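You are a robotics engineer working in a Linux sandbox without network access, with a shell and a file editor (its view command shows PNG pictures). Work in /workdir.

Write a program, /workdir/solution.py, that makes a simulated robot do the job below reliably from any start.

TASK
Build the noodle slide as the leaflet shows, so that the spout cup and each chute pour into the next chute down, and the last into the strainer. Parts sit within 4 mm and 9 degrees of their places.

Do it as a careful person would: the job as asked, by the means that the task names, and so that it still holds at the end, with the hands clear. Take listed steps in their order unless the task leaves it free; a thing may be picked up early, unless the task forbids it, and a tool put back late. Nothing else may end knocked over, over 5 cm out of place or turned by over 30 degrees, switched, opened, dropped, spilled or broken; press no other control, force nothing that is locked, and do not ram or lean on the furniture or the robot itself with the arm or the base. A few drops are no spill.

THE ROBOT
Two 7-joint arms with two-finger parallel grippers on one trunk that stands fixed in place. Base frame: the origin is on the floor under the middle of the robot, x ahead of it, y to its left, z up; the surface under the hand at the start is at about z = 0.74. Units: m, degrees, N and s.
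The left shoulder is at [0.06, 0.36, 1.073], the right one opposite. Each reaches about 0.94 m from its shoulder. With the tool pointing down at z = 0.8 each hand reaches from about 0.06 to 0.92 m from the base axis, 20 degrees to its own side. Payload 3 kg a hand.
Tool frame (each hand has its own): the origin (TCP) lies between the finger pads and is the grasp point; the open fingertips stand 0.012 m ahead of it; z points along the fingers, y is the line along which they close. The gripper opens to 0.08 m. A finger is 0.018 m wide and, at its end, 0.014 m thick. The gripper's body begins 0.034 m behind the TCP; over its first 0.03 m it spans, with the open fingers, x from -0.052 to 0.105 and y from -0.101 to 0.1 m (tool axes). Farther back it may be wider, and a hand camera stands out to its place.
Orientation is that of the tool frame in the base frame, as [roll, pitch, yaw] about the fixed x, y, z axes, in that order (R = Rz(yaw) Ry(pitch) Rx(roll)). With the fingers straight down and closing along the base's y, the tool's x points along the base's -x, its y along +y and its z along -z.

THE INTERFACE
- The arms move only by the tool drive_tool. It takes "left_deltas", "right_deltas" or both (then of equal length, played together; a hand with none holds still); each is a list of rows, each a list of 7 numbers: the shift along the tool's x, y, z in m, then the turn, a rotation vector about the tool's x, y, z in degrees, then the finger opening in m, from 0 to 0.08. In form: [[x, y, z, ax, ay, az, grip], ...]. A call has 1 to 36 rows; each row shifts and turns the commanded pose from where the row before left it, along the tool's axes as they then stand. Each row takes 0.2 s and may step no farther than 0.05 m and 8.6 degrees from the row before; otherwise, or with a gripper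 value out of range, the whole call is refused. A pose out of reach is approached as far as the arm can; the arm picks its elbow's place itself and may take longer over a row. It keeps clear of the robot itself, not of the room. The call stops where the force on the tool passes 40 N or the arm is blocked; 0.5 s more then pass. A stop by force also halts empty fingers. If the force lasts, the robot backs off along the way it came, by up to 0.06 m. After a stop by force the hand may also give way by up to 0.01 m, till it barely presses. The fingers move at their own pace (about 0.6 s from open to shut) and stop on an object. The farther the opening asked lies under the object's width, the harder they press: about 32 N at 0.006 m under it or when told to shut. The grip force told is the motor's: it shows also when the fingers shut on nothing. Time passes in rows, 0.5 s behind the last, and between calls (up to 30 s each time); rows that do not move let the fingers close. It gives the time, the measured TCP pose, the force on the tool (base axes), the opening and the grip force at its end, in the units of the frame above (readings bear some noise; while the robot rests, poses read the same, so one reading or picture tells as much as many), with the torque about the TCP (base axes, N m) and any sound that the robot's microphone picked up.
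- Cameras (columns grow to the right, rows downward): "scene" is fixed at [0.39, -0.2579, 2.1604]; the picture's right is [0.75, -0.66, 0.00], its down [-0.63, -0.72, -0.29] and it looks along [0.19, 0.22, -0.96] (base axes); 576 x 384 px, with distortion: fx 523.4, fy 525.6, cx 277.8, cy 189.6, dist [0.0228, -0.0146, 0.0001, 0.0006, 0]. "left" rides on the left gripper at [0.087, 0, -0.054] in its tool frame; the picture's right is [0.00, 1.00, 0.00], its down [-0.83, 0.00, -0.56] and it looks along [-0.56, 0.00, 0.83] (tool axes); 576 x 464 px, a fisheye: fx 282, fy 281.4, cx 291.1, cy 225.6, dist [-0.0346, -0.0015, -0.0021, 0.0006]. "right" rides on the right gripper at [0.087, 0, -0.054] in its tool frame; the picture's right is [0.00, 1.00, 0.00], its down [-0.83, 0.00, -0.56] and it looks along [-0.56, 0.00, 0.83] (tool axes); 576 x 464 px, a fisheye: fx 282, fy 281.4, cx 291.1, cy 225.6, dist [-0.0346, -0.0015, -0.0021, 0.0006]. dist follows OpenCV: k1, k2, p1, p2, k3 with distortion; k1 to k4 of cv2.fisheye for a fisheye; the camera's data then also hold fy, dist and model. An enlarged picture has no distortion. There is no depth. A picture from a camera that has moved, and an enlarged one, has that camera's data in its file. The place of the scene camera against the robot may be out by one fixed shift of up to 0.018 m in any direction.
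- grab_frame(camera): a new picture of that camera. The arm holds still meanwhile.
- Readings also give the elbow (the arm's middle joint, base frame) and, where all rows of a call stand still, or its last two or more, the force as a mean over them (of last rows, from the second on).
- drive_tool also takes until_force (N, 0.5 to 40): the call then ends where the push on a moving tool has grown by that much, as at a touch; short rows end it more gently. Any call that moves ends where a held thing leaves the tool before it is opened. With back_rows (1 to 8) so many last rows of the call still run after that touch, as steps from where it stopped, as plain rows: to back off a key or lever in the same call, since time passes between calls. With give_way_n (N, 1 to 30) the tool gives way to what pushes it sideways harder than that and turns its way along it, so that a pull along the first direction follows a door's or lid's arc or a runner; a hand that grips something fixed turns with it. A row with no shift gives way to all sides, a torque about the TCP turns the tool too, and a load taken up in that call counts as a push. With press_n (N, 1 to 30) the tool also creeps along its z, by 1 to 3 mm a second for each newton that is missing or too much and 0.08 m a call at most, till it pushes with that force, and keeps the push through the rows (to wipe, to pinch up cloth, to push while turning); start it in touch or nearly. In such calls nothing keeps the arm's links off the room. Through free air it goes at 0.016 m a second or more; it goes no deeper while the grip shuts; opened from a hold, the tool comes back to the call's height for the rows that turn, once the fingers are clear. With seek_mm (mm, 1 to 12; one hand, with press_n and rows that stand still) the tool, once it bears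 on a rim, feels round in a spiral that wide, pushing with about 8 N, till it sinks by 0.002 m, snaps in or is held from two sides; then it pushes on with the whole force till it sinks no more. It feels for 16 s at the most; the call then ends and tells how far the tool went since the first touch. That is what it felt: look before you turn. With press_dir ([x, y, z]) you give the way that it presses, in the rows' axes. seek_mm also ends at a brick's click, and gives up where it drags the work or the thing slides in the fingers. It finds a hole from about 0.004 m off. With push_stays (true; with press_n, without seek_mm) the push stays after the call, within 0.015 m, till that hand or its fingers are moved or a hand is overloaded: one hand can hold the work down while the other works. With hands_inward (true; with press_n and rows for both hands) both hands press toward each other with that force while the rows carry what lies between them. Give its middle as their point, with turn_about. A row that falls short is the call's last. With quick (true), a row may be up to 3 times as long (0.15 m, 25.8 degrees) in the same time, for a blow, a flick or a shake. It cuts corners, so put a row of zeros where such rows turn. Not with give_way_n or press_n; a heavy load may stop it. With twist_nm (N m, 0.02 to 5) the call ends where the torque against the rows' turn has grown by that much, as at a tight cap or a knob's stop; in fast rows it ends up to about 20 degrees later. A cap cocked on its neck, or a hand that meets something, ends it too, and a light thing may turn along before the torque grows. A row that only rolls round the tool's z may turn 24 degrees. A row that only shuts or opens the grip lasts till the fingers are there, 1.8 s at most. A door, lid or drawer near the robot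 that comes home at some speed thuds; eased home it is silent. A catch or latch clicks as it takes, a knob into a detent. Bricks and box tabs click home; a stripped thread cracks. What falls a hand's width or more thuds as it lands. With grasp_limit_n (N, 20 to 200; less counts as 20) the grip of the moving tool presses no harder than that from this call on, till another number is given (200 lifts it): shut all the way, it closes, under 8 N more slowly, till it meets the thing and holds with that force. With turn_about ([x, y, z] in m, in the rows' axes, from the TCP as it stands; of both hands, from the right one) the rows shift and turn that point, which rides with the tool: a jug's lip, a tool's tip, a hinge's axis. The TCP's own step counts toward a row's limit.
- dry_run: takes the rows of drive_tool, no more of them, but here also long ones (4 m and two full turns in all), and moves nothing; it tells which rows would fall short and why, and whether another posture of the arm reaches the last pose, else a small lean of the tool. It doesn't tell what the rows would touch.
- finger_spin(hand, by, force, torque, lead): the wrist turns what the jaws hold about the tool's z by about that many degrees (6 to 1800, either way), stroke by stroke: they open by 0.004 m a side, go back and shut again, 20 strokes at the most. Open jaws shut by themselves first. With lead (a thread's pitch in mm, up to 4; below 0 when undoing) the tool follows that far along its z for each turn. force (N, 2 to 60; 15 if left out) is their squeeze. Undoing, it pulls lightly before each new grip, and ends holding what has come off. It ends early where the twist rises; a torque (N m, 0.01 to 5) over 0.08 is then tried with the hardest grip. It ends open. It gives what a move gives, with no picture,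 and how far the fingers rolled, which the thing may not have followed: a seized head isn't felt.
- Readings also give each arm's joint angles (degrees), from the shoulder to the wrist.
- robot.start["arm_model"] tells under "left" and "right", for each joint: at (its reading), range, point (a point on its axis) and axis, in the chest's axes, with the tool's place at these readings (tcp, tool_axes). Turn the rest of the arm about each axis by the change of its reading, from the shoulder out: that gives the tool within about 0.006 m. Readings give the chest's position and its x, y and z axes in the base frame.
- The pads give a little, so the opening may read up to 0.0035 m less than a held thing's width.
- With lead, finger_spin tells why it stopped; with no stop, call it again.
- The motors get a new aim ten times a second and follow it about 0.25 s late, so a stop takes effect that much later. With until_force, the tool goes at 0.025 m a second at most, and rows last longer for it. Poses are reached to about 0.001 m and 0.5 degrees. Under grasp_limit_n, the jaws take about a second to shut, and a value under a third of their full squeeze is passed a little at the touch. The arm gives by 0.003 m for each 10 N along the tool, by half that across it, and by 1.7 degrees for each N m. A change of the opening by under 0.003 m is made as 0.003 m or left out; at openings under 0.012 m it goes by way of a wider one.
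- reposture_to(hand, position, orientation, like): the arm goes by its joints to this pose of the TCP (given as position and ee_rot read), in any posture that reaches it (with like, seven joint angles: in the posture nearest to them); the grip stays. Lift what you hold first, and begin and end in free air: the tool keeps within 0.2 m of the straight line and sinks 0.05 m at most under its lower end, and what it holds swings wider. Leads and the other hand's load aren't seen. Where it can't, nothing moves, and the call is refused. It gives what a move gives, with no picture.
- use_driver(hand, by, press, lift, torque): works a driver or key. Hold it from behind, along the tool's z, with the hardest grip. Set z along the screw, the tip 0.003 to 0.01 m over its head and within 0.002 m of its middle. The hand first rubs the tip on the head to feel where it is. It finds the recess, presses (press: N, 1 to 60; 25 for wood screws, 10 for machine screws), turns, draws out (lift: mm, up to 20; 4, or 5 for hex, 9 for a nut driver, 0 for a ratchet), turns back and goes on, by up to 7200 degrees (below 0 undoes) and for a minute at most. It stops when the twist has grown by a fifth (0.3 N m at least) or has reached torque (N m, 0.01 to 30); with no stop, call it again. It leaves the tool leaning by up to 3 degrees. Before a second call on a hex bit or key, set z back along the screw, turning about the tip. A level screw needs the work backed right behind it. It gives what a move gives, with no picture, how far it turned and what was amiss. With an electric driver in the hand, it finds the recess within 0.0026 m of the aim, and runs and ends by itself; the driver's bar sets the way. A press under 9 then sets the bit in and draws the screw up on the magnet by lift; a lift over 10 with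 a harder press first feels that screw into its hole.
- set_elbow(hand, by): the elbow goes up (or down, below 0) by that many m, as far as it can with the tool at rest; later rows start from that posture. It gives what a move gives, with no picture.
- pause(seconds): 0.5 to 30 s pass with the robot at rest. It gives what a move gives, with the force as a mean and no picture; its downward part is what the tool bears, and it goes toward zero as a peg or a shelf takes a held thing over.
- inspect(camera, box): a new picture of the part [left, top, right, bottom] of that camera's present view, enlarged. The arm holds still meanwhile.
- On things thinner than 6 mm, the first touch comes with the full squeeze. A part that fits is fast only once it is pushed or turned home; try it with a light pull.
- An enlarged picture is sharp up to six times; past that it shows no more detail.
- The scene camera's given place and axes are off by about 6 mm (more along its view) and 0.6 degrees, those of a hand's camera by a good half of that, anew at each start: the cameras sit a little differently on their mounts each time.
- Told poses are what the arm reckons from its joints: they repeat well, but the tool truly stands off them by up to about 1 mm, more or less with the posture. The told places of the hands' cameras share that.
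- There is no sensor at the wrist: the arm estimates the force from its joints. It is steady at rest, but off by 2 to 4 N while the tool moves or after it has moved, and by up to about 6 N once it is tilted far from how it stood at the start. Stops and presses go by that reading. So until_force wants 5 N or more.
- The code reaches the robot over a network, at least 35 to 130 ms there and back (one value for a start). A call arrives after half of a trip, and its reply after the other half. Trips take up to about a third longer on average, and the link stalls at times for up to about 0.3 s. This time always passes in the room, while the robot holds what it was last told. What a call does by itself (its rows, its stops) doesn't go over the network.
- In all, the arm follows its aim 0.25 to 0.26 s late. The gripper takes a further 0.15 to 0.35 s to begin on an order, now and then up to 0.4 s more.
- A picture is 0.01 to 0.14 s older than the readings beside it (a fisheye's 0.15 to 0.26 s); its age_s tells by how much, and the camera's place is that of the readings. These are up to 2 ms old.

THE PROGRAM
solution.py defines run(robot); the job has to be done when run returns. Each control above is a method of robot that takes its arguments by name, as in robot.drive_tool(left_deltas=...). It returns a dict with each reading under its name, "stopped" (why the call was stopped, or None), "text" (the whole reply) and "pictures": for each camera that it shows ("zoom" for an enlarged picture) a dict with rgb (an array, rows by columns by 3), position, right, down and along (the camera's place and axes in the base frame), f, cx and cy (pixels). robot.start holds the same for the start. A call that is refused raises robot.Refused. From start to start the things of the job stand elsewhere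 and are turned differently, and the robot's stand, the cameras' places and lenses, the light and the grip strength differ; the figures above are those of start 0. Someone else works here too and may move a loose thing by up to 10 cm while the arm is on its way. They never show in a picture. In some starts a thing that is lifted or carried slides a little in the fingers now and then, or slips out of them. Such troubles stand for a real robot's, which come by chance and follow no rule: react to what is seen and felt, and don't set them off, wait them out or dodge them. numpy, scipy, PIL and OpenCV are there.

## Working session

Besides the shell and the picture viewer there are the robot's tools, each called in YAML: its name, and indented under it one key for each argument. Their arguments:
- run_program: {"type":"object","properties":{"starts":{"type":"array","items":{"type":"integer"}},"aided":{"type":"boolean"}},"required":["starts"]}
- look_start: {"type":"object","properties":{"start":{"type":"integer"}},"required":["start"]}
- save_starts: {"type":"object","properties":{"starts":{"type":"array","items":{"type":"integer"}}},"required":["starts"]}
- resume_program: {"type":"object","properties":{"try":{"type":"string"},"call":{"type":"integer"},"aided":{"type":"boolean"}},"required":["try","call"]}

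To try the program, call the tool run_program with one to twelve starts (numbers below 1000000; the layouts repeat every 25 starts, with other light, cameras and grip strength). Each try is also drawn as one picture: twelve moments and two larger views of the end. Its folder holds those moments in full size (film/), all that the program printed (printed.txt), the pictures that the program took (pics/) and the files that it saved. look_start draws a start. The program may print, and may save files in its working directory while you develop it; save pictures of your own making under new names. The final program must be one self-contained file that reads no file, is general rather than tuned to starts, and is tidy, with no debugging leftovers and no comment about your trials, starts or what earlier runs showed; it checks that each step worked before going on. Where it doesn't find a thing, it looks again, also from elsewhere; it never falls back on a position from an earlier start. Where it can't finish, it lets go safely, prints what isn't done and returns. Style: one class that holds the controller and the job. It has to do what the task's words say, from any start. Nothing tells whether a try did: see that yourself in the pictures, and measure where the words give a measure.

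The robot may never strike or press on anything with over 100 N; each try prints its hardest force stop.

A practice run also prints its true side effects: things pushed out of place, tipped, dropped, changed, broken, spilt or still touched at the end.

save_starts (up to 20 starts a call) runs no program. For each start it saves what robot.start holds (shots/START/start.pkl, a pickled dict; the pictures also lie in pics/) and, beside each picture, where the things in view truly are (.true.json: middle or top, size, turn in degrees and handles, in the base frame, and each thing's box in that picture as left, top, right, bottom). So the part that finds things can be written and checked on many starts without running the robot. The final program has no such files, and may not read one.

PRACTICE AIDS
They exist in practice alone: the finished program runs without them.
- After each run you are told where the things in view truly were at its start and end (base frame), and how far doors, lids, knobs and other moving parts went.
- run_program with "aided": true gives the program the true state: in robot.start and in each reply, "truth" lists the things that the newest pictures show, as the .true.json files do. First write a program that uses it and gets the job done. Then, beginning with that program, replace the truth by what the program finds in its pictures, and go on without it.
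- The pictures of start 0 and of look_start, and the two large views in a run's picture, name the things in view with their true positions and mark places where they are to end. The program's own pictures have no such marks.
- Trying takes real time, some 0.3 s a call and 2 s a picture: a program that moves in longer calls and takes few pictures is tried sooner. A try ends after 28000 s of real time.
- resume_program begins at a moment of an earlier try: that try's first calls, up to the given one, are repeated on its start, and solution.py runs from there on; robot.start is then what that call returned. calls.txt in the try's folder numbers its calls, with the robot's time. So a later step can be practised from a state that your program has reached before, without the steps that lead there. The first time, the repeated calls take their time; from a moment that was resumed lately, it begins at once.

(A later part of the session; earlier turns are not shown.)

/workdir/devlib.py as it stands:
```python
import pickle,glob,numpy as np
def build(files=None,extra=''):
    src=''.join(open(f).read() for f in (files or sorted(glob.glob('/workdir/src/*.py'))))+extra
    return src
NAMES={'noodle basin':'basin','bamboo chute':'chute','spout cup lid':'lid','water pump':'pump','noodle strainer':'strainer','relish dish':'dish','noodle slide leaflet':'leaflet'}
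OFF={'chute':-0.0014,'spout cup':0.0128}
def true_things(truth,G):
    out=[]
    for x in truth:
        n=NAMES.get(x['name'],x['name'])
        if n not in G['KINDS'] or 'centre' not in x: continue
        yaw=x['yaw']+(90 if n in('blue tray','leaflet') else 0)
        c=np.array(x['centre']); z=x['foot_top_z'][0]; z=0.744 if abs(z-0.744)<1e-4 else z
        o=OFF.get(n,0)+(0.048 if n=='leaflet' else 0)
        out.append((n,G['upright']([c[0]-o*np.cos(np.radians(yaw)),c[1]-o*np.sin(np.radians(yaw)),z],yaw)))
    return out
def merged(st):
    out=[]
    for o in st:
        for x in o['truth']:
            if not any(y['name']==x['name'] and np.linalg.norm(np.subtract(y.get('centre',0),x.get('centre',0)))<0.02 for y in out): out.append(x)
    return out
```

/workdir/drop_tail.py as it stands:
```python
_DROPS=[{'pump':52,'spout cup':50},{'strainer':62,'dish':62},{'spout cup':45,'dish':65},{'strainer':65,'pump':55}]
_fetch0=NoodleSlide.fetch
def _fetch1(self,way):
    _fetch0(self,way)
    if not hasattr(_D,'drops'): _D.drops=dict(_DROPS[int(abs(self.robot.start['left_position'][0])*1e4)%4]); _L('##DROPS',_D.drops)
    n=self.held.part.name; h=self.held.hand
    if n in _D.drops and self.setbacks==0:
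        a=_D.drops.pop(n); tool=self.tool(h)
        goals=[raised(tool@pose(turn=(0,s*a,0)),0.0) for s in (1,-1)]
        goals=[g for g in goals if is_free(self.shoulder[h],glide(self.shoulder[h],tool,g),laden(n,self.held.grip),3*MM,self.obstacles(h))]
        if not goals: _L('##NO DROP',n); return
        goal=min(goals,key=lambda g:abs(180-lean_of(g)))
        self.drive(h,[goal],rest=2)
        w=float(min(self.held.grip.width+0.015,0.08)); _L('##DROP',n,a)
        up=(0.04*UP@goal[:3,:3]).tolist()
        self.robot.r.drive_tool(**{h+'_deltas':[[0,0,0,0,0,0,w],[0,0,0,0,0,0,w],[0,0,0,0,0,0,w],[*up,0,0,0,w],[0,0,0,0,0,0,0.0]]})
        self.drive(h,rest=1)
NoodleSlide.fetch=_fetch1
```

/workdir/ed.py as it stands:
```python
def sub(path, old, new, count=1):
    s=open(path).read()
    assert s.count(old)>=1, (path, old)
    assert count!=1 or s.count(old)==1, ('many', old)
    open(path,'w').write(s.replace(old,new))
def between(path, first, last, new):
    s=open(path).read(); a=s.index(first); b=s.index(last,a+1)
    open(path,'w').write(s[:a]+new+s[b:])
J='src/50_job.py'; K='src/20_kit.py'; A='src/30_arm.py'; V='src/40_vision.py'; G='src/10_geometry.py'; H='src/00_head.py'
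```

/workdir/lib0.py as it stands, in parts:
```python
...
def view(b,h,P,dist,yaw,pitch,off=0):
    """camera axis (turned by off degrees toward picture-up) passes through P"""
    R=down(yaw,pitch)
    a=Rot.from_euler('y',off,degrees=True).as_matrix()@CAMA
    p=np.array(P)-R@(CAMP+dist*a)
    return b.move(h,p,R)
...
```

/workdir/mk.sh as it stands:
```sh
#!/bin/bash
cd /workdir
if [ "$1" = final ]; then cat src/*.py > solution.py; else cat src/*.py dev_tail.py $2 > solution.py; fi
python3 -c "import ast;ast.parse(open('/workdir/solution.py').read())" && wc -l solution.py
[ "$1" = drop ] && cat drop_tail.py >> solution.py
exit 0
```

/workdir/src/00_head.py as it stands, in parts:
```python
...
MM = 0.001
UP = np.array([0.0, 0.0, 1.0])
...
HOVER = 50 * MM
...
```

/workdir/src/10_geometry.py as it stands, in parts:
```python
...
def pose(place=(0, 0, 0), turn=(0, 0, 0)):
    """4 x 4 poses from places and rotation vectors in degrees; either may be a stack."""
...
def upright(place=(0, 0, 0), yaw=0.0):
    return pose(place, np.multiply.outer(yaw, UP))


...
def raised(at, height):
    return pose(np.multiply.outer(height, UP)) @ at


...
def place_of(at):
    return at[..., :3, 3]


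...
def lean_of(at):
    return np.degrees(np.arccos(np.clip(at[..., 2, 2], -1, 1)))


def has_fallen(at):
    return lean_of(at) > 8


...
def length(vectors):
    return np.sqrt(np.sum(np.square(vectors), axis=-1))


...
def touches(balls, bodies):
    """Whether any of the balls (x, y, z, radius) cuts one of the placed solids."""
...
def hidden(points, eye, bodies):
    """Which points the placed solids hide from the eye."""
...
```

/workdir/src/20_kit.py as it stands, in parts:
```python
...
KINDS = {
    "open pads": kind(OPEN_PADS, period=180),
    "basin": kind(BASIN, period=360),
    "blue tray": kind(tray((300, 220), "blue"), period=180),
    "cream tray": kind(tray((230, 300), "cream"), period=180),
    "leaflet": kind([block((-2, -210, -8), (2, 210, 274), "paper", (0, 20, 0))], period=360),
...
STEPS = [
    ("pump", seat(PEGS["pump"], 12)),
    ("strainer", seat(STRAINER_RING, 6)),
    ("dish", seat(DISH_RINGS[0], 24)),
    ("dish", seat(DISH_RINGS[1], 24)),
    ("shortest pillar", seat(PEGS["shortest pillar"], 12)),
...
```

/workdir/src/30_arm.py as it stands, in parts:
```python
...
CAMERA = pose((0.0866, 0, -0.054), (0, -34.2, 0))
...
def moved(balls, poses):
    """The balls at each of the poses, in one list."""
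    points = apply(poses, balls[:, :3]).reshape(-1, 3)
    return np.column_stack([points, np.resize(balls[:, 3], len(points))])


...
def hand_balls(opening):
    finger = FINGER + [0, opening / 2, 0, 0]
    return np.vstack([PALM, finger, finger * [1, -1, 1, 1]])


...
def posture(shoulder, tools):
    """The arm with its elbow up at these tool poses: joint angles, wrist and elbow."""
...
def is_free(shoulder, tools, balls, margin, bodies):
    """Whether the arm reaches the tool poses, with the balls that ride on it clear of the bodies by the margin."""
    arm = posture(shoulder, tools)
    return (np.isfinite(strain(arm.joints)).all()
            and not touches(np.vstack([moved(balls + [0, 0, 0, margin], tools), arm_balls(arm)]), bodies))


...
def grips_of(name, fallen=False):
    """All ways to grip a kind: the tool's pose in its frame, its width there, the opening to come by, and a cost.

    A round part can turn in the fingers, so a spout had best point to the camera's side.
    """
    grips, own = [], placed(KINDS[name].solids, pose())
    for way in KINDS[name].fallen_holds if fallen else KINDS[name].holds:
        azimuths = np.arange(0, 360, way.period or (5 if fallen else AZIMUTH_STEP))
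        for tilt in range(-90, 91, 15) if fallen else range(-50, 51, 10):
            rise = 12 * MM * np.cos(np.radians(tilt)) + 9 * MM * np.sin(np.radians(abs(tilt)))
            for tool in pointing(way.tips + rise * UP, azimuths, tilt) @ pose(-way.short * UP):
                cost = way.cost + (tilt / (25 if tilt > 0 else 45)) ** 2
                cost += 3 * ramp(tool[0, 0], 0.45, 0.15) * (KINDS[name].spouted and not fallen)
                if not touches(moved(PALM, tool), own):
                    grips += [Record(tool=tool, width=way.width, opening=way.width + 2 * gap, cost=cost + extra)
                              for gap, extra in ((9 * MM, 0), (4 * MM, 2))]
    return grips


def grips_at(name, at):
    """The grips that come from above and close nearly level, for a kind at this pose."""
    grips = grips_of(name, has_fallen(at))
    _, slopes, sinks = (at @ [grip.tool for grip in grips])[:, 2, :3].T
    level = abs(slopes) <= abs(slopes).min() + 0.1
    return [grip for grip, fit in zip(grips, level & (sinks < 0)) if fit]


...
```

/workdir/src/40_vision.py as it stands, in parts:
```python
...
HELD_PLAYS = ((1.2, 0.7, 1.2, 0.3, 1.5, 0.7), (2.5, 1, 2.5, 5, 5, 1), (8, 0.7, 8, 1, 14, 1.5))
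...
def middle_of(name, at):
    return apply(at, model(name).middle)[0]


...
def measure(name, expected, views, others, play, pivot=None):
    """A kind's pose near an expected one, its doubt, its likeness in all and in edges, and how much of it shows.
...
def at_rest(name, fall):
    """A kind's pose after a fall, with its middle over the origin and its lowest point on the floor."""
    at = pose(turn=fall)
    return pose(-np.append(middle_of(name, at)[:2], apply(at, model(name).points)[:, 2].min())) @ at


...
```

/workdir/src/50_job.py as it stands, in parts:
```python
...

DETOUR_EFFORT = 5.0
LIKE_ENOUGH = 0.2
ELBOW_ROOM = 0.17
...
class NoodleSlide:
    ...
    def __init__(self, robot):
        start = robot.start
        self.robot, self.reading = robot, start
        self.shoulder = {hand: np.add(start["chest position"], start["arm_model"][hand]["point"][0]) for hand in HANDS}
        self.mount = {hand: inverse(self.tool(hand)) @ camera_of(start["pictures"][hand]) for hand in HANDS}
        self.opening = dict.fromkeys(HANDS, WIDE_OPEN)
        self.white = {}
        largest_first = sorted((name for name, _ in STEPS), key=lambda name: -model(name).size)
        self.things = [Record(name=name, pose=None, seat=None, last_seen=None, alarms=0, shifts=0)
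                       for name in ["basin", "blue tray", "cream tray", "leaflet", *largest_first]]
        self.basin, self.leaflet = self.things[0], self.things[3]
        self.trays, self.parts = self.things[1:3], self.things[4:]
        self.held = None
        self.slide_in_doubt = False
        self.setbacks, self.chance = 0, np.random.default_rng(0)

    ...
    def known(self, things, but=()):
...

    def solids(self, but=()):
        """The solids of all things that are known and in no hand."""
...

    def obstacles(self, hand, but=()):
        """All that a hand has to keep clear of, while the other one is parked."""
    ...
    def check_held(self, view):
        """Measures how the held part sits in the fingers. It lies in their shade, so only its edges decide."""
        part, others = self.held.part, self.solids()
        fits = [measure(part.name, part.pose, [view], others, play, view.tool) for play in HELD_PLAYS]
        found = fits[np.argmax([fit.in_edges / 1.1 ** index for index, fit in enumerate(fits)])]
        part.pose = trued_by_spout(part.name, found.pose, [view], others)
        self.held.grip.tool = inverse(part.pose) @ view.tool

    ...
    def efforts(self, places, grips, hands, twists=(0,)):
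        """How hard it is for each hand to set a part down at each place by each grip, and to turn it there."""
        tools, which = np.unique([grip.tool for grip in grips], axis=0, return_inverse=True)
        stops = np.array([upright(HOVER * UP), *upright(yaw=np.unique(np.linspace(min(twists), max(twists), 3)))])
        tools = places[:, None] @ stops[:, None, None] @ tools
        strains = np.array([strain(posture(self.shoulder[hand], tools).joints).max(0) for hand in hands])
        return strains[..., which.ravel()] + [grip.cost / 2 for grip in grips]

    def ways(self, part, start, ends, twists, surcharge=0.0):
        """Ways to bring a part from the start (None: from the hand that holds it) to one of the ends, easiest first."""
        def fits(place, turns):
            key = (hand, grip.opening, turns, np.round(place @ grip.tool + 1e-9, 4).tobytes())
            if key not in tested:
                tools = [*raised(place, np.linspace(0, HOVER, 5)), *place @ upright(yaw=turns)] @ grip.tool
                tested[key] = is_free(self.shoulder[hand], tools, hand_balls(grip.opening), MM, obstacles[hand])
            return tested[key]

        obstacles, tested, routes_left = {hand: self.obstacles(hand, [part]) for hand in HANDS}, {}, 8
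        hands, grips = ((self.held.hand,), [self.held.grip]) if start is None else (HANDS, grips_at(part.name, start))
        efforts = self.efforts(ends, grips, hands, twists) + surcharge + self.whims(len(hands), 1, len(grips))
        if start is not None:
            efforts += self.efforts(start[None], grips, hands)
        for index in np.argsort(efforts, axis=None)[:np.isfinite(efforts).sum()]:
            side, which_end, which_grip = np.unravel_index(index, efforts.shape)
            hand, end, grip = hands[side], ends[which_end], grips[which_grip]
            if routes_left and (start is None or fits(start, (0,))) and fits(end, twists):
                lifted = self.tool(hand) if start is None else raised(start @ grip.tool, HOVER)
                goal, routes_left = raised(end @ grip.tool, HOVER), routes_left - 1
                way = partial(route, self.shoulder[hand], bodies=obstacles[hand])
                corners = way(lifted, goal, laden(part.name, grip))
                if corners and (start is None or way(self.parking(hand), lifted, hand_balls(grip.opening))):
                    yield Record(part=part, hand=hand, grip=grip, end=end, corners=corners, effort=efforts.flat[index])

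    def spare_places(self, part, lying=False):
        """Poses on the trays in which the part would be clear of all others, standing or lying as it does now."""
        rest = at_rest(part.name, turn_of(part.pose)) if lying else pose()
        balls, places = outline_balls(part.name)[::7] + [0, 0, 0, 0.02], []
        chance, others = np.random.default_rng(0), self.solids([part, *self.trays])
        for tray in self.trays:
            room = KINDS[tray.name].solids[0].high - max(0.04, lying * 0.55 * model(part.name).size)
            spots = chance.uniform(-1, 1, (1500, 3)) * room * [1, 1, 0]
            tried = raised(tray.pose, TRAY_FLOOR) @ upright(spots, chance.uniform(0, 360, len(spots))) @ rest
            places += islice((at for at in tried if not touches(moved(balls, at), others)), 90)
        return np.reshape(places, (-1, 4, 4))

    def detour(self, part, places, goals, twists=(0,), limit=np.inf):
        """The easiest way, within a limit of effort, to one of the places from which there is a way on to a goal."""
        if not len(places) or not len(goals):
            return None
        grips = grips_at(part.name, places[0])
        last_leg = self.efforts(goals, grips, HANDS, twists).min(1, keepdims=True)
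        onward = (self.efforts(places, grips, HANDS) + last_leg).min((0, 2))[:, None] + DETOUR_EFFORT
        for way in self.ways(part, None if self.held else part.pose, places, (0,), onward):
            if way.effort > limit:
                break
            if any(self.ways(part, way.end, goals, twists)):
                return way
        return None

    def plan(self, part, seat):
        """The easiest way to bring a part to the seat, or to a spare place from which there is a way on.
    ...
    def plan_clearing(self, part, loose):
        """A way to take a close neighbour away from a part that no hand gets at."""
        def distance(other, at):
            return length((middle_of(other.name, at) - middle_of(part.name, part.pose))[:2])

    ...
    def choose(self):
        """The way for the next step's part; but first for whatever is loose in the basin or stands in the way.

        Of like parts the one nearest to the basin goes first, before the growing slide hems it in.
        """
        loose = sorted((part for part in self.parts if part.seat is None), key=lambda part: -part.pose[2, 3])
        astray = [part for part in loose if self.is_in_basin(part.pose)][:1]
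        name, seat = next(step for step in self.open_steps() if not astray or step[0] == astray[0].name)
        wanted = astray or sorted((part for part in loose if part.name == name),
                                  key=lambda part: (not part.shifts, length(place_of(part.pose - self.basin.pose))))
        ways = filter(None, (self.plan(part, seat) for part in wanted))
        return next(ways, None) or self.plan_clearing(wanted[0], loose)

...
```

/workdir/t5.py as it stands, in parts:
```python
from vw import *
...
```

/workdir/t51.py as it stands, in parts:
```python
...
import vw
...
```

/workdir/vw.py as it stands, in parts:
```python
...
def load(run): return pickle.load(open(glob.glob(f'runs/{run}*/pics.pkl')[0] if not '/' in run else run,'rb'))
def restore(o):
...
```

```bash
cd /workdir && cat > e11.py <<'E'
from ed import *
sub(A,"range(-90, 91, 15) if fallen","range(-135, 136, 15) if fallen")
sub(J,"DETOUR_EFFORT = 5.0\n","DETOUR_EFFORT, BLIND_EFFORT = 5.0, 4.0\n")
sub(J,'''    def ways(self, part, start, ends, twists, surcharge=0.0):''','''    def is_blind(self, places, grips):
        """Whether the slide would hide each place from the camera of a hand that hovers over it with each grip."""
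        slide = self.solids([thing for thing in self.things if thing.seat is None])
        cameras = np.array([grip.tool for grip in grips]) @ CAMERA
        return np.array([hidden(place_of(raised(at, HOVER) @ cameras), place_of(at) + 0.02 * UP, slide)
                         for at in places])

    def ways(self, part, start, ends, twists, surcharge=0.0):''')
sub(J,'''        if start is not None:
            efforts += self.efforts(start[None], grips, hands)
''','''        if len(ends):
            efforts += BLIND_EFFORT * self.is_blind(ends, grips)
        if start is not None:
            efforts += self.efforts(start[None], grips, hands)
''')
E
python3 e11.py && ./mk.sh && cat > t54.py <<'E'
from t5 import *
import vw
for run,i in (('043_start218',42),('043_start235',48),('043_start260',48),('046_start323',47)):
    P=load(run); j,v=restore(P[i]); name='tallest pillar'
    part=[p for p in j.parts if p.name==name][0]; seat=[s for n,s in STEPS if n==name][0]
    t0=time.time(); w=j.plan(part,seat)
    print(run,bool(j.held),part.shifts,w.hand,w.final,'%.1f'%w.effort,j.is_blind(w.end[None],[w.grip]),'%.1fs'%(time.time()-t0))
E
python3 t54.py; python3 t51.py "spout cup"
```

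```text
1873 solution.py
043_start218 False 0 left False 5.5 [[False]] 16.4s
043_start235 False 1 right True 0.7 [[False]] 5.7s
043_start260 False 1 right True 0.7 [[False]] 0.5s
046_start323 False 1 right True 0.0 [[False]] 0.5s
spout cup (0.885, -0.295) SS---LLS 4.1s
spout cup (0.72, -0.31) LSSSSLLS 5.0s
spout cup (0.62, -0.3) SSSSSSLS 3.6s
spout cup (0.8, 0.3) SSLLLLSS 4.6s
```

```bash
cd /workdir && cat > t55.py <<'E'
from t5 import *
import vw,collections
P=load('046_start319'); j,v=restore(P[45]); name='spout cup'
part=[p for p in j.parts if p.name==name][0]; seat=[s for n,s in STEPS if n==name][0]
j.setbacks=1
for fall in KINDS[name].falls:
  for yaw in (135,180,225):
    part.pose=upright((0.885,-0.295,0.74),yaw)@at_rest(name,fall); part.shifts=0
    g=grips_at(name,part.pose); e=j.efforts(part.pose[None],g,('right',))[0,0]
    ob=j.obstacles('right',[part])
    ok=[k for k in np.flatnonzero(np.isfinite(e)) if is_free(j.shoulder['right'],raised(part.pose,np.linspace(0,HOVER,5))@g[k].tool,hand_balls(g[k].opening),MM,ob)]
    w=j.plan(part,seat)
    print(np.round(fall),yaw,part.pose[:3,2].round(2),len(g),np.isfinite(e).sum(),len(ok),sorted({int(round(180-lean_of(g[k].tool))) for k in ok}),w and ('L' if has_fallen(w.end) else 'S'))
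print([ (t.name,place_of(t.pose).round(3)) for t in j.trays])
E
python3 t55.py
```

```text
[  0. -62.   0.] 135 [ 0.62 -0.62  0.47] 174 6 0 [] None
[  0. -62.   0.] 180 [ 0.88 -0.    0.47] 174 0 0 [] None
[  0. -62.   0.] 225 [0.62 0.62 0.47] 174 12 0 [] None
[  60.  -40. -100.] 135 [ 0.62 -0.62  0.47] 304 42 18 [90, 105] L
[  60.  -40. -100.] 180 [0.88 0.   0.47] 304 0 0 [] None
[  60.  -40. -100.] 225 [0.62 0.62 0.47] 304 46 22 [90, 105, 120] L
[-60. -40. 100.] 135 [ 0.62 -0.62  0.47] 304 20 4 [105] L
[-60. -40. 100.] 180 [ 0.88 -0.    0.47] 304 0 0 [] None
[-60. -40. 100.] 225 [0.62 0.62 0.47] 304 54 28 [90, 105, 120] L
[  0. -90.   0.] 135 [ 0.71 -0.71  0.  ] 150 8 0 [] None
[  0. -90.   0.] 180 [ 1. -0.  0.] 150 0 0 [] None
[  0. -90.   0.] 225 [0.71 0.71 0.  ] 150 12 6 [135] L
[ 86. -57. -86.] 135 [ 0.71 -0.71  0.  ] 204 14 2 [120] L
[ 86. -57. -86.] 180 [ 1. -0.  0.] 204 0 0 [] None
[ 86. -57. -86.] 225 [0.71 0.71 0.  ] 204 4 2 [135] L
[-86. -57.  86.] 135 [ 0.71 -0.71  0.  ] 204 0 0 [] None
[-86. -57.  86.] 180 [ 1. -0.  0.] 204 0 0 [] None
[-86. -57.  86.] 225 [0.71 0.71 0.  ] 204 14 5 [120, 135] L
[('blue tray', array([ 0.69, -0.33,  0.74])), ('cream tray', array([0.64, 0.3 , 0.74]))]
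```

```bash
cd /workdir && cat > t55.py <<'E'
from t5 import *
import vw,collections
P=load('046_start319'); j,v=restore(P[45]); name='spout cup'
part=[p for p in j.parts if p.name==name][0]
part.pose=upright((0.885,-0.295,0.74),180)@at_rest(name,KINDS[name].falls[1])
g=grips_at(name,part.pose); seen=set()
for k in g:
    t=part.pose@k.tool; key=(int(round(180-lean_of(k.tool))),t[0,0]>0,round(k.cost))
    if key[:2] in seen or key[0]<75: continue
    seen.add(key[:2]); print(key,place_of(t),t[:3,2],posture(j.shoulder['right'],t).joints.round(0),posture(j.shoulder['right'],raised(t,HOVER)).joints.round(0))
E
python3 t55.py
```

```text
(90, np.True_, 4) [ 0.9  -0.31  0.78] [ 0.46 -0.14 -0.87] [   4.   69.    0.   60.  -24.   25. -155.] [   4.   63.    0.   65.  -22.   27. -156.]
(75, np.True_, 3) [ 0.9  -0.31  0.78] [ 0.22 -0.13 -0.97] [   5.   84.    0.   27.  -11.   57. -167.] [   5.   79.    0.   30.  -10.   60. -168.]
(75, np.False_, 9) [ 0.9  -0.31  0.78] [ 0.22 -0.13 -0.97] [  5.  84.   0.  27. -11.  57.  13.] [  5.  79.   0.  30. -10.  60.  12.]
(90, np.False_, 13) [ 0.9  -0.31  0.78] [ 0.46 -0.14 -0.87] [  4.  69.   0.  60. -24.  25.  25.] [  4.  63.   0.  65. -22.  27.  24.]
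(135, np.True_, 13) [ 0.88 -0.31  0.77] [ 0.95 -0.1  -0.29] [   4.   65.    0.   71. -160.   30.  -22.] [   4.   58.    0.   75. -159.   28.  -23.]
(120, np.True_, 11) [ 0.89 -0.31  0.78] [ 0.84 -0.12 -0.52] [   1.   68.    0.   61. -131.   11.  -52.] [  3.  63.   0.  60. -98.   9. -37.]
(105, np.True_, 9) [ 0.89 -0.31  0.78] [ 0.68 -0.13 -0.72] [  0.  77.   0.  41. -22.  21. -71.] [ -0.  65.   0.  56. -27.  17. -83.]
(105, np.False_, 22) [ 0.89 -0.31  0.78] [ 0.68 -0.13 -0.72] [  0.  77.   0.  41. -22.  21. 109.] [ -0.  65.   0.  56. -27.  17.  97.]
(120, np.False_, 27) [ 0.89 -0.31  0.78] [ 0.84 -0.12 -0.52] [   1.   68.    0.   61. -131.   11.  128.] [   3.   63.    0.   60.  -98.    9. -217.]
(135, np.False_, 33) [ 0.88 -0.31  0.77] [ 0.95 -0.1  -0.29] [   4.   65.    0.   71. -160.   30. -202.] [   4.   58.    0.   75. -159.   28. -203.]
```

```bash
cd /workdir && cat > e12.py <<'E'
from ed import *
sub(J,'''        stops = np.array([upright(HOVER * UP), *upright(yaw=np.unique(np.linspace(min(twists), max(twists), 3)))])
        tools = places[:, None] @ stops[:, None, None] @ tools
''','''        turns = upright(yaw=np.unique(np.linspace(min(twists), max(twists), 3)))
        tools = np.array([raised(places, HOVER), *places @ turns[:, None]])[:, :, None] @ tools
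''')
sub(A,"range(-135, 136, 15) if fallen","range(-105, 106, 15) if fallen")
E
python3 e12.py && ./mk.sh && (python3 t51.py "spout cup" & python3 t51.py pump; wait)
```

```text
1873 solution.py
spout cup (0.885, -0.295) SS--LLLS 2.3s
pump (0.885, -0.295) LL-SSS-L 3.4s
spout cup (0.72, -0.31) LSSSSLLS 3.7s
pump (0.72, -0.31) SLSSLSSS 3.5s
spout cup (0.62, -0.3) SSSSSSLS 2.7s
pump (0.62, -0.3) SSSSSSSS 2.0s
spout cup (0.8, 0.3) SSSLLSSS 2.2s
pump (0.8, 0.3) LSSSSSSL 3.6s
```

```bash
cd /workdir && python3 - <<'E'
from ed import *
sub(J,'''        part, others = self.held.part, self.solids()
        fits = [measure(part.name, part.pose, [view], others, play, view.tool) for play in HELD_PLAYS]
''','''        part, others = self.held.part, self.solids()
        if self.is_blind(raised(part.pose, [-HOVER]), [self.held.grip]).any():
            return
        fits = [measure(part.name, part.pose, [view], others, play, view.tool) for play in HELD_PLAYS]
''')
E
./mk.sh drop
```

```text
1875 solution.py
```

run_program:
  starts: [326,319,343,335]
  aided: true

```text
start 326: the program ran to its end; ended at 515 s after 247 calls; force stops 0; side effects: none; picture: runs/048_start326/film.png
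truly, at the start (base frame, m): noodle basin middle [0.758, 0.061, 0.756], turned -91.0 degrees; shortest pillar middle [0.747, 0.532, 0.769], turned -5.0 degrees; short pillar middle [0.691, 0.537, 0.793], turned -5.0 degrees; tall pillar middle [0.636, 0.542, 0.818], turned -5.0 degrees; tallest pillar middle [0.58, 0.547, 0.836], turned -5.0 degrees; bamboo chute middle [0.641, 0.32, 0.77], turned -5.0 degrees; bamboo chute middle [0.648, 0.395, 0.77], turned -5.0 degrees; bamboo chute middle [0.655, 0.471, 0.77], turned -5.0 degrees; spout cup middle [0.88, -0.243, 0.771], turned -5.0 degrees; spout cup lid middle [0.708, -0.258, 0.756], turned 152.0 degrees; water pump middle [0.793, -0.251, 0.771], turned 161.0 degrees; noodle strainer middle [0.694, -0.151, 0.764], turned -126.0 degrees; relish dish middle [0.59, -0.14, 0.757], turned -159.0 degrees; relish dish middle [0.62, -0.262, 0.757], turned -34.0 degrees; cream tray middle [0.653, 0.425, 0.747], turned -5.0 degrees; blue tray middle [0.695, -0.22, 0.747], turned -90.0 degrees
truly, at the end (base frame, m): noodle basin middle [0.623, 0.061, 0.756], turned -91.0 degrees; shortest pillar middle [0.548, 0.024, 0.777], turned -91.0 degrees; short pillar middle [0.63, -0.029, 0.801], turned -90.0 degrees; tall pillar middle [0.689, 0.056, 0.826], turned -90.0 degrees; tallest pillar middle [0.69, 0.165, 0.844], turned -1.0 degrees; bamboo chute middle [0.548, 0.023, 0.813], turned 89.0 degrees; bamboo chute middle [0.631, -0.029, 0.862], turned 179.0 degrees; bamboo chute middle [0.689, 0.057, 0.911], turned -91.0 degrees; spout cup middle [0.69, 0.153, 0.953], turned -91.0 degrees; spout cup lid middle [0.69, 0.165, 0.989], turned 36.0 degrees; water pump middle [0.628, 0.171, 0.779], turned -1.0 degrees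; noodle strainer middle [0.56, 0.121, 0.766], turned 138.0 degrees; relish dish middle [0.636, 0.099, 0.777], turned -148.0 degrees; relish dish middle [0.619, 0.035, 0.777], turned -93.0 degrees; cream tray middle [0.653, 0.425, 0.747], turned -5.0 degrees; blue tray middle [0.695, -0.22, 0.747], turned -90.0 degrees
Trouble: the pump slipped out of the fingers.
Trouble: the grip has to be planned anew.
The noodle slide is built.
VERDICT ok

start 319: the program ran to its end; ended at 641 s after 320 calls; force stops 0; side effects: none; picture: runs/048_start319/film.png
truly, at the start (base frame, m): noodle basin middle [0.759, -0.057, 0.756], turned 172.0 degrees; shortest pillar middle [0.722, 0.415, 0.769], turned 0.0 degrees; short pillar middle [0.666, 0.415, 0.793], turned 0.0 degrees; tall pillar middle [0.61, 0.415, 0.818], turned 0.0 degrees; tallest pillar middle [0.554, 0.415, 0.836], turned 0.0 degrees; bamboo chute middle [0.637, 0.194, 0.77], turned 0.0 degrees; bamboo chute middle [0.637, 0.27, 0.77], turned 0.0 degrees; bamboo chute middle [0.671, 0.338, 0.77], turned -178.0 degrees; spout cup middle [0.805, -0.31, 0.775], turned 105.0 degrees; spout cup lid middle [0.73, -0.409, 0.756], turned -92.0 degrees; water pump middle [0.818, -0.403, 0.771], turned 61.0 degrees; noodle strainer middle [0.708, -0.308, 0.764], turned 77.0 degrees; relish dish middle [0.623, -0.29, 0.757], turned -71.0 degrees; relish dish middle [0.653, -0.394, 0.757], turned 113.0 degrees; blue tray middle [0.695, -0.331, 0.747], turned -91.0 degrees; cream tray middle [0.638, 0.3, 0.747], turned 0.0 degrees
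truly, at the end (base frame, m): noodle basin middle [0.672, -0.036, 0.756], turned 172.0 degrees; shortest pillar middle [0.722, 0.415, 0.769], turned 0.0 degrees; short pillar middle [0.666, 0.415, 0.793], turned 0.0 degrees; tall pillar middle [0.61, 0.415, 0.818], turned 0.0 degrees; tallest pillar middle [0.554, 0.415, 0.836], turned 0.0 degrees; bamboo chute middle [0.637, 0.194, 0.77], turned 0.0 degrees; bamboo chute middle [0.637, 0.27, 0.77], turned 0.0 degrees; bamboo chute middle [0.671, 0.338, 0.77], turned -178.0 degrees; spout cup middle [0.799, -0.282, 0.767], turned -63.0 degrees; spout cup lid middle [0.73, -0.409, 0.756], turned -92.0 degrees; water pump middle [0.78, -0.056, 0.78], turned 80.0 degrees; noodle strainer middle [0.738, 0.019, 0.766], turned 49.0 degrees; relish dish middle [0.644, -0.344, 0.757], turned 135.0 degrees; relish dish middle [0.708, -0.053, 0.777], turned -11.0 degrees; blue tray middle [0.695, -0.331, 0.747], turned -91.0 degrees; cream tray middle [0.638, 0.3, 0.747], turned 0.0 degrees
Trouble: the strainer slipped out of the fingers.
Trouble: the dish slipped out of the fingers.
Trouble: the spout cup slipped out of the fingers.
Trouble: there is no way to bring the dish to its seat.
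Not done: dish, shortest pillar, chute, short pillar, chute, tall pillar, chute, tallest pillar, spout cup, lid
VERDICT ['dish 66mm 0/0', 'shortest pillar 379mm 8/0', 'chute 157mm 8/0']

start 343: the program ran to its end; ended at 502 s after 236 calls; force stops 0; side effects: none; picture: runs/048_start343/film.png
truly, at the start (base frame, m): noodle basin middle [0.805, 0.026, 0.756], turned 167.0 degrees; shortest pillar middle [0.783, 0.457, 0.769], turned -1.0 degrees; short pillar middle [0.727, 0.458, 0.793], turned -1.0 degrees; tall pillar middle [0.671, 0.459, 0.818], turned -1.0 degrees; tallest pillar middle [0.615, 0.46, 0.836], turned -1.0 degrees; bamboo chute middle [0.694, 0.237, 0.77], turned -1.0 degrees; bamboo chute middle [0.695, 0.313, 0.77], turned -1.0 degrees; bamboo chute middle [0.697, 0.389, 0.77], turned -1.0 degrees; spout cup middle [0.94, -0.249, 0.771], turned 113.0 degrees; spout cup lid middle [0.762, -0.376, 0.756], turned 30.0 degrees; water pump middle [0.814, -0.267, 0.771], turned 70.0 degrees; noodle strainer middle [0.74, -0.275, 0.764], turned -180.0 degrees; relish dish middle [0.62, -0.246, 0.757], turned -58.0 degrees; relish dish middle [0.664, -0.394, 0.757], turned 49.0 degrees; cream tray middle [0.698, 0.343, 0.747], turned -1.0 degrees; blue tray middle [0.745, -0.32, 0.747], turned -90.0 degrees
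truly, at the end (base frame, m): noodle basin middle [0.735, -0.012, 0.756], turned 138.0 degrees; shortest pillar middle [0.758, 0.068, 0.777], turned -132.0 degrees; short pillar middle [0.663, 0.042, 0.801], turned -132.0 degrees; tall pillar middle [0.687, -0.058, 0.826], turned -132.0 degrees; tallest pillar middle [0.769, -0.132, 0.844], turned -42.0 degrees; bamboo chute middle [0.756, 0.069, 0.813], turned -42.0 degrees; bamboo chute middle [0.662, 0.04, 0.862], turned 48.0 degrees; bamboo chute middle [0.688, -0.059, 0.911], turned 140.0 degrees; spout cup middle [0.76, -0.123, 0.953], turned 136.0 degrees; spout cup lid middle [0.769, -0.132, 0.989], turned -79.0 degrees; water pump middle [0.814, -0.089, 0.779], turned 49.0 degrees; noodle strainer middle [0.822, -0.003, 0.766], turned 87.0 degrees; relish dish middle [0.756, -0.046, 0.777], turned 168.0 degrees; relish dish middle [0.719, 0.008, 0.777], turned 43.0 degrees; cream tray middle [0.698, 0.343, 0.747], turned -1.0 degrees; blue tray middle [0.745, -0.32, 0.747], turned -90.0 degrees
Trouble: the grip has to be planned anew.
Trouble: the spout cup isn't where it was.
The noodle slide is built.
VERDICT ok

start 335: the program ran to its end; ended at 520 s after 249 calls; force stops 0; side effects: none; picture: runs/048_start335/film.png
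truly, at the start (base frame, m): noodle basin middle [0.796, -0.132, 0.756], turned 178.0 degrees; shortest pillar middle [0.789, 0.33, 0.769], turned 1.0 degrees; short pillar middle [0.733, 0.329, 0.793], turned 1.0 degrees; tall pillar middle [0.677, 0.328, 0.818], turned 1.0 degrees; tallest pillar middle [0.621, 0.328, 0.836], turned 1.0 degrees; bamboo chute middle [0.706, 0.108, 0.77], turned 1.0 degrees; bamboo chute middle [0.705, 0.184, 0.77], turned 1.0 degrees; bamboo chute middle [0.704, 0.26, 0.77], turned 1.0 degrees; spout cup middle [0.85, -0.424, 0.775], turned 142.0 degrees; spout cup lid middle [0.728, -0.463, 0.756], turned 164.0 degrees; water pump middle [0.934, -0.513, 0.768], turned -4.0 degrees; noodle strainer middle [0.729, -0.368, 0.764], turned -101.0 degrees; relish dish middle [0.618, -0.395, 0.757], turned -170.0 degrees; relish dish middle [0.657, -0.476, 0.757], turned 76.0 degrees; blue tray middle [0.748, -0.412, 0.747], turned -106.0 degrees; cream tray middle [0.706, 0.214, 0.747], turned 1.0 degrees
truly, at the end (base frame, m): noodle basin middle [0.715, -0.096, 0.756], turned 178.0 degrees; shortest pillar middle [0.68, -0.02, 0.777], turned 178.0 degrees; short pillar middle [0.625, -0.1, 0.801], turned 178.0 degrees; tall pillar middle [0.708, -0.161, 0.826], turned 178.0 degrees; tallest pillar middle [0.817, -0.165, 0.844], turned 88.0 degrees; bamboo chute middle [0.679, -0.02, 0.813], turned -2.0 degrees; bamboo chute middle [0.625, -0.102, 0.862], turned 88.0 degrees; bamboo chute middle [0.71, -0.161, 0.911], turned 178.0 degrees; spout cup middle [0.805, -0.164, 0.953], turned 176.0 degrees; spout cup lid middle [0.818, -0.165, 0.989], turned -139.0 degrees; water pump middle [0.825, -0.104, 0.779], turned -4.0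 degrees; noodle strainer middle [0.775, -0.033, 0.766], turned 50.0 degrees; relish dish middle [0.753, -0.11, 0.777], turned 85.0 degrees; relish dish middle [0.69, -0.091, 0.777], turned -21.0 degrees; cream tray middle [0.706, 0.214, 0.747], turned 1.0 degrees; blue tray middle [0.748, -0.412, 0.747], turned -106.0 degrees
Trouble: the strainer slipped out of the fingers.
The noodle slide is built.
VERDICT ok
```

```bash
cd /workdir && grep -v "  fit\|PIC" runs/048_start319/log.txt | sed -n '36,135p' | cut -c1-200
```

```text
  44  109.4   162    drive right 2 {'press_n': 7} [779.9 -55.8 801.4] F [-3.1 -1.3  4.5] w 0.0435 N 26.0 stop: None []  
  45  110.3   163    drive right 2 {'press_n': 7} [780.1 -55.9 801.5] F [-3.6 -2.4  7.4] w 0.0435 N 26.1 stop: None []  
  46  111.3   164    drive right 2 {'press_n': 7} [780.2 -55.9 801.8] F [-2.6 -1.   6.3] w 0.0435 N 26.5 stop: None []  
  47  112.3   165    drive right 2 {'press_n': 7} [780.2 -55.9 801.9] F [-0.8 -1.3  4.9] w 0.0435 N 26.3 stop: None []  
  48  113.2   166    drive right 2 {'press_n': 7} [780.2 -55.9 802.2] F [-3.  -1.6  5.2] w 0.0435 N 25.7 stop: None []  
  49  114.2   168    drive right 2 {'press_n': 7} [780.3 -55.9 802.2] F [-2.1 -1.4  6.4] w 0.0435 N 26.0 stop: None []  
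  50  115.1   169    drive right 2 {'press_n': 7} [780.4 -55.9 802.2] F [-3.9 -2.8  5.8] w 0.0435 N 26.0 stop: None []  
  51  116.1   170    drive right 2 {'press_n': 7} [780.5 -55.9 802.1] F [-3.2 -2.6  5.3] w 0.0435 N 26.2 stop: None []  
  52  117.0   172    drive right 2 {'press_n': 7} [780.6 -55.8 801.9] F [-3.6 -1.7  7.1] w 0.0435 N 25.8 stop: None []  
  53  118.0   173    drive right 2 {'press_n': 7} [780.7 -55.9 801.7] F [-5.  -3.2  5.4] w 0.0435 N 26.0 stop: None []  
  54  118.9   174    drive right 2 {'press_n': 7} [780.4 -55.2 801.6] F [-4.3 -2.8  5.5] w 0.0435 N 26.2 stop: None []  
  55  119.9   175    drive right 2 {'press_n': 7} [780.4 -55.4 801.2] F [-1.7  0.5  5.6] w 0.0435 N 26.1 stop: None []  
  56  120.8   177    drive right 2 {'press_n': 7} [780.5 -55.6 800.6] F [-3.  -1.5  5.6] w 0.0435 N 26.3 stop: None []  
  57  121.8   178    drive right 2 {'press_n': 7} [780.3 -55.5 800. ] F [-3.2 -1.5  4. ] w 0.0435 N 25.5 stop: None []  
  58  122.8   179    drive right 2 {'press_n': 7} [780.7 -56.3 794.8] F [ 0.  -1.4  1.4] w 0.0435 N 26.2 stop: None []  
  59  124.1   180    drive right 4 {'press_n': 9} [780.5 -56.  789. ] F [-1.1 -2.6  5.1] w 0.0435 N 26.1 stop: None []  
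  59  124.1   180   lower twist 75 gap 0.2 err [-0.1 -0.1 -0. ] yaw -43.4 lean 0.1/0 cpu 0.1
  61  126.1   183  deliver ==== open 12 cpu 0.7
  61  126.1   183  plan strainer right final=True effort 0.2 tilt 10 open 80/62 along 0 cpu 0.2
  63  130.1   186   set_elbow {'hand': 'right', 'by': 0.1} None
  64  130.1   188     exam strainer like 0.73 share 1.00 step [ 0.1  1.   0.3  0.  -0.   0. ] err [ 0.8 -0.4  0.3] yaw 0.0 lean 0.0/0
  65  133.2   190   drive right 3 {'until_force': 7} [ 709.  -308.4  785.1] F [-0.9 -1.7 -0.2] w 0.08 N 0.0 stop: None []  
  67  136.0   193  fetch w 60.0 err [-0.3 -0.1 -0.4] yaw 0.0 lean 0.1/0 cpu 0.3
  68  138.7   196  ##DROP strainer 62
  69  142.8   199  !!MOVED noodle strainer [ -5.  25. -56.] to [0.707, -0.301, 0.77] yaw 58.0 36.0 tilt 78 foot 0.726 [('right', [0.7086, -0.3086, 0.8755]), ('left', [0.6797, 0.4493, 1.1194])]
  74  153.5   211   find ('strainer', ([0.711, -0.322, 0.766], 'err [ 0.6 -0.9 39.6] yaw 0.0 lean 77.7/78')) cpu 1.3
  74  153.5   211  look_for strainer cpu 1.6
  74  153.5   213  plan strainer right final=False effort 7.0 tilt 30 open 80/62 along 0 cpu 2.0
  76  162.9   220     exam strainer like 0.63 share 1.00 step [-0.3  0.1  0.3 -0.1  0.3  0.6] err [ 0.4 -0.7 40. ] yaw 0.0 lean 78.0/78
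  77  166.0   221   drive right 3 {'until_force': 7} [ 704.2 -281.   774.6] F [-1.8 -0.2  0.9] w 0.08 N 0.1 stop: None []  
  79  168.9   224  fetch w 60.5 err [ 0.8 -0.4 39.9] yaw 0.0 lean 77.8/78 cpu 0.3
  79  168.9   226   plan strainer right final=False effort 6.6 tilt 30 open 80/62 along 0 cpu 1.5
  81  175.5   232   set_elbow {'hand': 'right', 'by': 0.1} None
  82  175.5   234   check_held err [ 0.3 -0.2 -0. ] yaw 0.0 lean 1.2/1 cpu 0.1
  84  178.6   236    drive right 1 {'until_force': 6} [ 716.4 -301.3  786.4] F [-0.2 -2.5  1.4] w 0.0605 N 25.9 stop: force []  
  84  178.6   236   lower twist 0 gap 0.7 err [-0.6  0.2 -0.5] yaw 0.0 lean 0.1/1 cpu 0.0
  85  180.4   237  deliver ==== open 12 cpu 1.9
  89  193.8   250   find ('strainer', ([0.717, -0.301, 0.744], 'err [-0.2 -0.2  0. ] yaw 0.0 lean 0.0/0')) cpu 1.3
  89  193.8   250  look_for strainer cpu 1.6
  89  193.8   250  plan strainer right final=True effort 0.2 tilt 10 open 80/62 along 0 cpu 0.2
  91  198.9   255   set_elbow {'hand': 'right', 'by': 0.1} None
  92  198.9   257     exam strainer like 0.63 share 1.00 step [-0.6  0.3  0.2  0.  -0.  -0. ] err [-0.4  0.4  0.2] yaw 0.0 lean 0.0/0
  93  202.0   259   drive right 3 {'until_force': 7} [ 716.8 -299.9  785.5] F [-1.2 -1.6  0.1] w 0.0795 N 0.1 stop: None []  
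  95  205.0   262  fetch w 59.0 err [-0.8  0.   0.3] yaw 0.0 lean 0.2/0 cpu 0.2
  95  205.0   262   plan strainer right final=True effort 1.0 tilt 10 open 80/62 along -0 cpu 0.1
  97  208.6   269   check_held err [ 0.8  0.5 -0.1] yaw 0.0 lean 0.3/0 cpu 0.1
  99  211.3   272    drive right 1 {'until_force': 6} [739.4  19.  787.7] F [-2.4 -1.4  3.6] w 0.059 N 26.0 stop: None []  
  99  211.3   272   lower twist 0 gap -0.4 err [-0.6 -0.4  0. ] yaw 0.0 lean 0.0/0 cpu 0.0
 101  213.2   275  deliver ==== open 11 cpu 0.6
 101  213.2   276  plan dish right final=True effort 0.0 tilt -10 open 61/43 along 0 cpu 0.2
 103  218.8   280     exam dish like 0.74 share 1.00 step [-0.5  0.3 -0.1 -0.   0.   0. ] err [-0.3 -0.2 -0.1] yaw 0.0 lean 0.0/0
 104  221.9   282   drive right 3 {'until_force': 7} [ 622.8 -290.8  771.4] F [ 0.2 -1.1 -1.3] w 0.061 N 0.1 stop: None []  
 106  224.7   285  fetch w 41.5 err [ 0.4 -1.2  0.3] yaw 0.0 lean 0.2/0 cpu 0.2
 107  227.3   288  ##DROP dish 62
 108  230.8   290  !!MOVED relish dish [-9. 50.  0.] to [0.644, -0.344, 0.757] yaw 113.0 135.0 tilt 180 foot 0.744 [('right', [0.623, -0.2902, 0.8614]), ('left', [0.6797, 0.4492, 1.1193])]
 114  245.6   303   find ('dish', ([0.635, -0.33, 0.756], 'err [-1.5  3.6 11.5] yaw 0.0 lean 102.0/180')) cpu 0.9
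 114  245.6   303  look_for dish cpu 1.2
 114  245.6   305  plan None cpu 2.0
 114  245.6   305  plan dish right final=True effort 0.1 tilt -10 open 61/43 along 0 cpu 0.1
 116  251.5   309     exam dish like 0.68 share 1.00 step [ 0.2  1.   0.3  0.   0.  -0. ] err [ 0.5 -0.3  0.3] yaw 0.0 lean 0.0/0
 117  254.6   311   drive right 3 {'until_force': 7} [ 653.5 -395.   770.7] F [-0.2 -2.1  2.5] w 0.0612 N 0.1 stop: None []  
 119  257.4   314  fetch w 41.5 err [-0.3  0.3  0.3] yaw 0.0 lean 0.4/0 cpu 0.2
 119  257.4   314   plan dish right final=True effort 1.0 tilt -10 open 61/43 along -0 cpu 0.1
 121  262.0   321   check_held err [ 0.8 -0.2  0.1] yaw 0.0 lean 0.3/1 cpu 0.1
 123  264.9   323    drive right 1 {'until_force': 6} [707.5 -52.8 791. ] F [-1.2 -2.4 -0.2] w 0.0415 N 25.8 stop: force []  
 123  264.9   323   lower twist 0 gap 0.4 err [-0.6 -0.6 -0. ] yaw 0.0 lean 0.0/0 cpu 0.0
 125  266.8   326  deliver ==== open 10 cpu 0.6
 125  266.8   328  plan None cpu 1.6
 125  266.8   329  plan_clearing spout cup cpu 1.4
 127  272.8   334     exam spout cup like 0.63 share 1.00 step [ 1.1  0.2 -0.2 -0.   0.  -0.4] err [-0.1 -0.5 -0.2] yaw 1.3 lean 0.0/0
 128  276.0   335   drive right 3 {'until_force': 7} [ 808.1 -323.   801.2] F [-0.8  0.5  1.3] w 0.0715 N 0.1 stop: None []  
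 130  279.0   338  fetch w 53.5 err [-0.  -0.4 -0.5] yaw 1.1 lean 0.1/0 cpu 0.3
 132  287.1   346   set_elbow {'hand': 'right', 'by': 0.1} None
 133  287.1   348   check_held err [-0.1  0.2  0.8] yaw 1.0 lean 0.3/0 cpu 0.1
 135  290.1   351    drive right 1 {'until_force': 6} [ 732.1 -283.1  801.3] F [-2.7 -1.9 -1. ] w 0.0535 N 26.4 stop: force []  
 135  290.1   351   lower twist 0 gap 0.7 err [-0.4 -0.7 -0.5] yaw 1.1 lean 0.1/0 cpu 0.0
 136  292.1   353  put_aside  cpu 0.9
 136  292.1   354  plan None cpu 1.7
 136  292.1   355  plan_clearing spout cup cpu 0.6
 138  297.6   359     exam spout cup like 0.69 share 1.00 step [ 0.2  1.   0.3  0.1 -0.1 -1.3] err [ 0.5 -0.3 -0.2] yaw -0.2 lean 0.2/0
 139  300.7   361   drive right 3 {'until_force': 7} [ 732.3 -284.   800.3] F [-1.  -2.2 -1.1] w 0.0725 N 0.1 stop: None []  
 141  303.0   364  fetch w 53.7 err [0.3 0.2 0.2] yaw -0.1 lean 0.2/0 cpu 0.3
 143  305.2   368   check_held err [0.8 0.1 0.6] yaw -0.9 lean 0.5/0 cpu 0.1
 145  308.3   371    drive right 1 {'until_force': 6} [ 732.  -284.7  800.5] F [-0.9  0.  -0.4] w 0.0537 N 26.1 stop: force []  
 145  308.3   371   lower twist 0 gap 0.5 err [-0.   0.5 -0.5] yaw -0.9 lean 0.1/0 cpu 0.0
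 146  310.2   372  put_aside  cpu 0.9
 146  310.2   374  plan None cpu 1.7
 146  310.2   374  plan_clearing spout cup cpu 0.6
 148  314.2   377     exam spout cup like 0.69 share 1.00 step [ 0.4  0.2  0.1  0.1 -0.1  0.7] err [ 0.3  0.4 -0.4] yaw -0.3 lean 0.1/0
 149  317.2   379   drive right 3 {'until_force': 7} [ 731.9 -284.   799.6] F [-1.1 -3.   1.4] w 0.0717 N 0.1 stop: None []  
 151  319.6   381  fetch w 53.7 err [ 0.7  0.2 -0.3] yaw -0.7 lean 0.4/0 cpu 0.2
 153  321.7   386   check_held err [ 0.6 -0.6  0.9] yaw -0.2 lean 0.5/1 cpu 0.1
 155  324.8   389    drive right 1 {'until_force': 6} [ 731.4 -283.4  799.7] F [ 3.1 -1.6  0.5] w 0.0537 N 25.9 stop: force []  
 155  324.8   389   lower twist 0 gap 0.6 err [ 0.8 -0.6 -0.5] yaw 0.1 lean 0.1/0 cpu 0.0
 156  326.7   390  put_aside  cpu 0.9
 156  326.7   392  plan None cpu 1.7
 156  326.7   393  plan_clearing spout cup cpu 0.6
 158  330.6   396     exam spout cup like 0.68 share 1.00 step [-0.4 -0.2  0.1  0.1 -0.1  0.1] err [ 0.3 -0.3 -0.4] yaw 0.2 lean 0.2/0
 159  333.7   398   drive right 3 {'until_force': 7} [ 731.6 -283.2  800.9] F [ 0.  -0.9  1.2] w 0.0717 N 0.0 stop: None []  
 161  336.0   400  fetch w 53.5 err [-0.2 -0.5 -0.1] yaw 0.3 lean 0.1/0 cpu 0.2
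```

```bash
cd /workdir && cat > e13.py <<'E'
from ed import *
sub(J,"        self.held = None\n        self.slide_in_doubt = False\n","        self.held = self.hemmed_in = None\n        self.slide_in_doubt = False\n")
sub(J,'''    def spare_places(self, part, lying=False):''','''    def is_in_the_way(self, part, at):
        """Whether at this pose a part is close to another one that no hand could get at."""
        return any(length((middle_of(part.name, at) - middle_of(other.name, other.pose))[:2]) < ELBOW_ROOM
                   for other in self.known(filter(None, [self.hemmed_in]), [part]))

    def spare_places(self, part, lying=False):''')
sub(J,'''            places += islice((at for at in tried if not touches(moved(balls, at), others)), 90)
''','''            free = (at for at in tried if not (self.is_in_the_way(part, at) or touches(moved(balls, at), others)))
            places += islice(free, 90)
''')
between(J,'''        def distance(other, at):''','''                    return way
        raise RuntimeError(f"there is no way to bring''','''        self.hemmed_in = part
        for other in sorted(loose, key=lambda other: length(place_of(other.pose - part.pose))):
            if self.is_in_the_way(other, other.pose):
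                for way in self.ways(other, other.pose, self.spare_places(other), (0,)):
                    return way
        raise RuntimeError(f"there is no way to bring''')
sub(J,'''        ways = filter(None, (self.plan(part, seat) for part in wanted))
''','''        self.hemmed_in = None
        ways = filter(None, (self.plan(part, seat) for part in wanted))
''')
E
cat ed.py; python3 e13.py; grep -n "def plan_clearing" -A12 src/50_job.py
```

```text
def sub(path, old, new, count=1):
    s=open(path).read()
    assert s.count(old)>=1, (path, old)
    assert count!=1 or s.count(old)==1, ('many', old)
    open(path,'w').write(s.replace(old,new))
def between(path, first, last, new):
    s=open(path).read(); a=s.index(first); b=s.index(last,a+1)
    open(path,'w').write(s[:a]+new+s[b:])
J='src/50_job.py'; K='src/20_kit.py'; A='src/30_arm.py'; V='src/40_vision.py'; G='src/10_geometry.py'; H='src/00_head.py'
515:    def plan_clearing(self, part, loose):
516-        """A way to take a close neighbour away from a part that no hand gets at."""
517-        self.hemmed_in = part
518-        for other in sorted(loose, key=lambda other: length(place_of(other.pose - part.pose))):
519-            if self.is_in_the_way(other, other.pose):
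520-                for way in self.ways(other, other.pose, self.spare_places(other), (0,)):
521-                    return way
522-        raise RuntimeError(f"there is no way to bring                    return way
523-        raise RuntimeError(f"there is no way to bring the {part.name} to its seat")
524-
525-    def building_effort(self, basin):
526-        """Roughly how hard the hands would find it to reach all seats, with the basin at this pose."""
527-        total = 0
```

```bash
cd /workdir && python3 - <<'E'
from ed import *
sub(J,'''        raise RuntimeError(f"there is no way to bring                    return way
''','')
sub(J,"        self.held = self.hemmed_in = None\n","        self.held, self.hemmed_in = None, []\n")
sub(J,"self.known(filter(None, [self.hemmed_in]), [part])","self.known(self.hemmed_in, [part])")
sub(J,"self.hemmed_in = part\n","self.hemmed_in = [part]\n")
sub(J,"        self.hemmed_in = None\n","        self.hemmed_in = []\n")
E
./mk.sh && sed -i 's/^    p=dict(o\[.pic.\]); p\[.rgb.\]=cv2.imdecode/    vars(j).setdefault("hemmed_in",[])\n&/' vw.py && cat > t56.py <<'E'
from t5 import *
import vw
P=load('048_start319')
i=[k for k,o in enumerate(P) if o['call']>=125][0]
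j,v=restore(P[i]); t0=time.time(); w=j.choose()
print(w.part.name,place_of(w.part.pose),'->',place_of(w.end),[place_of(p.pose) for p in j.hemmed_in],time.time()-t0)
E
python3 t56.py
```

```text
1879 solution.py
lid [ 0.73 -0.41  0.74] -> [ 0.8  -0.4   0.74] [array([ 0.64, -0.33,  0.76])] 2.4063735008239746
```

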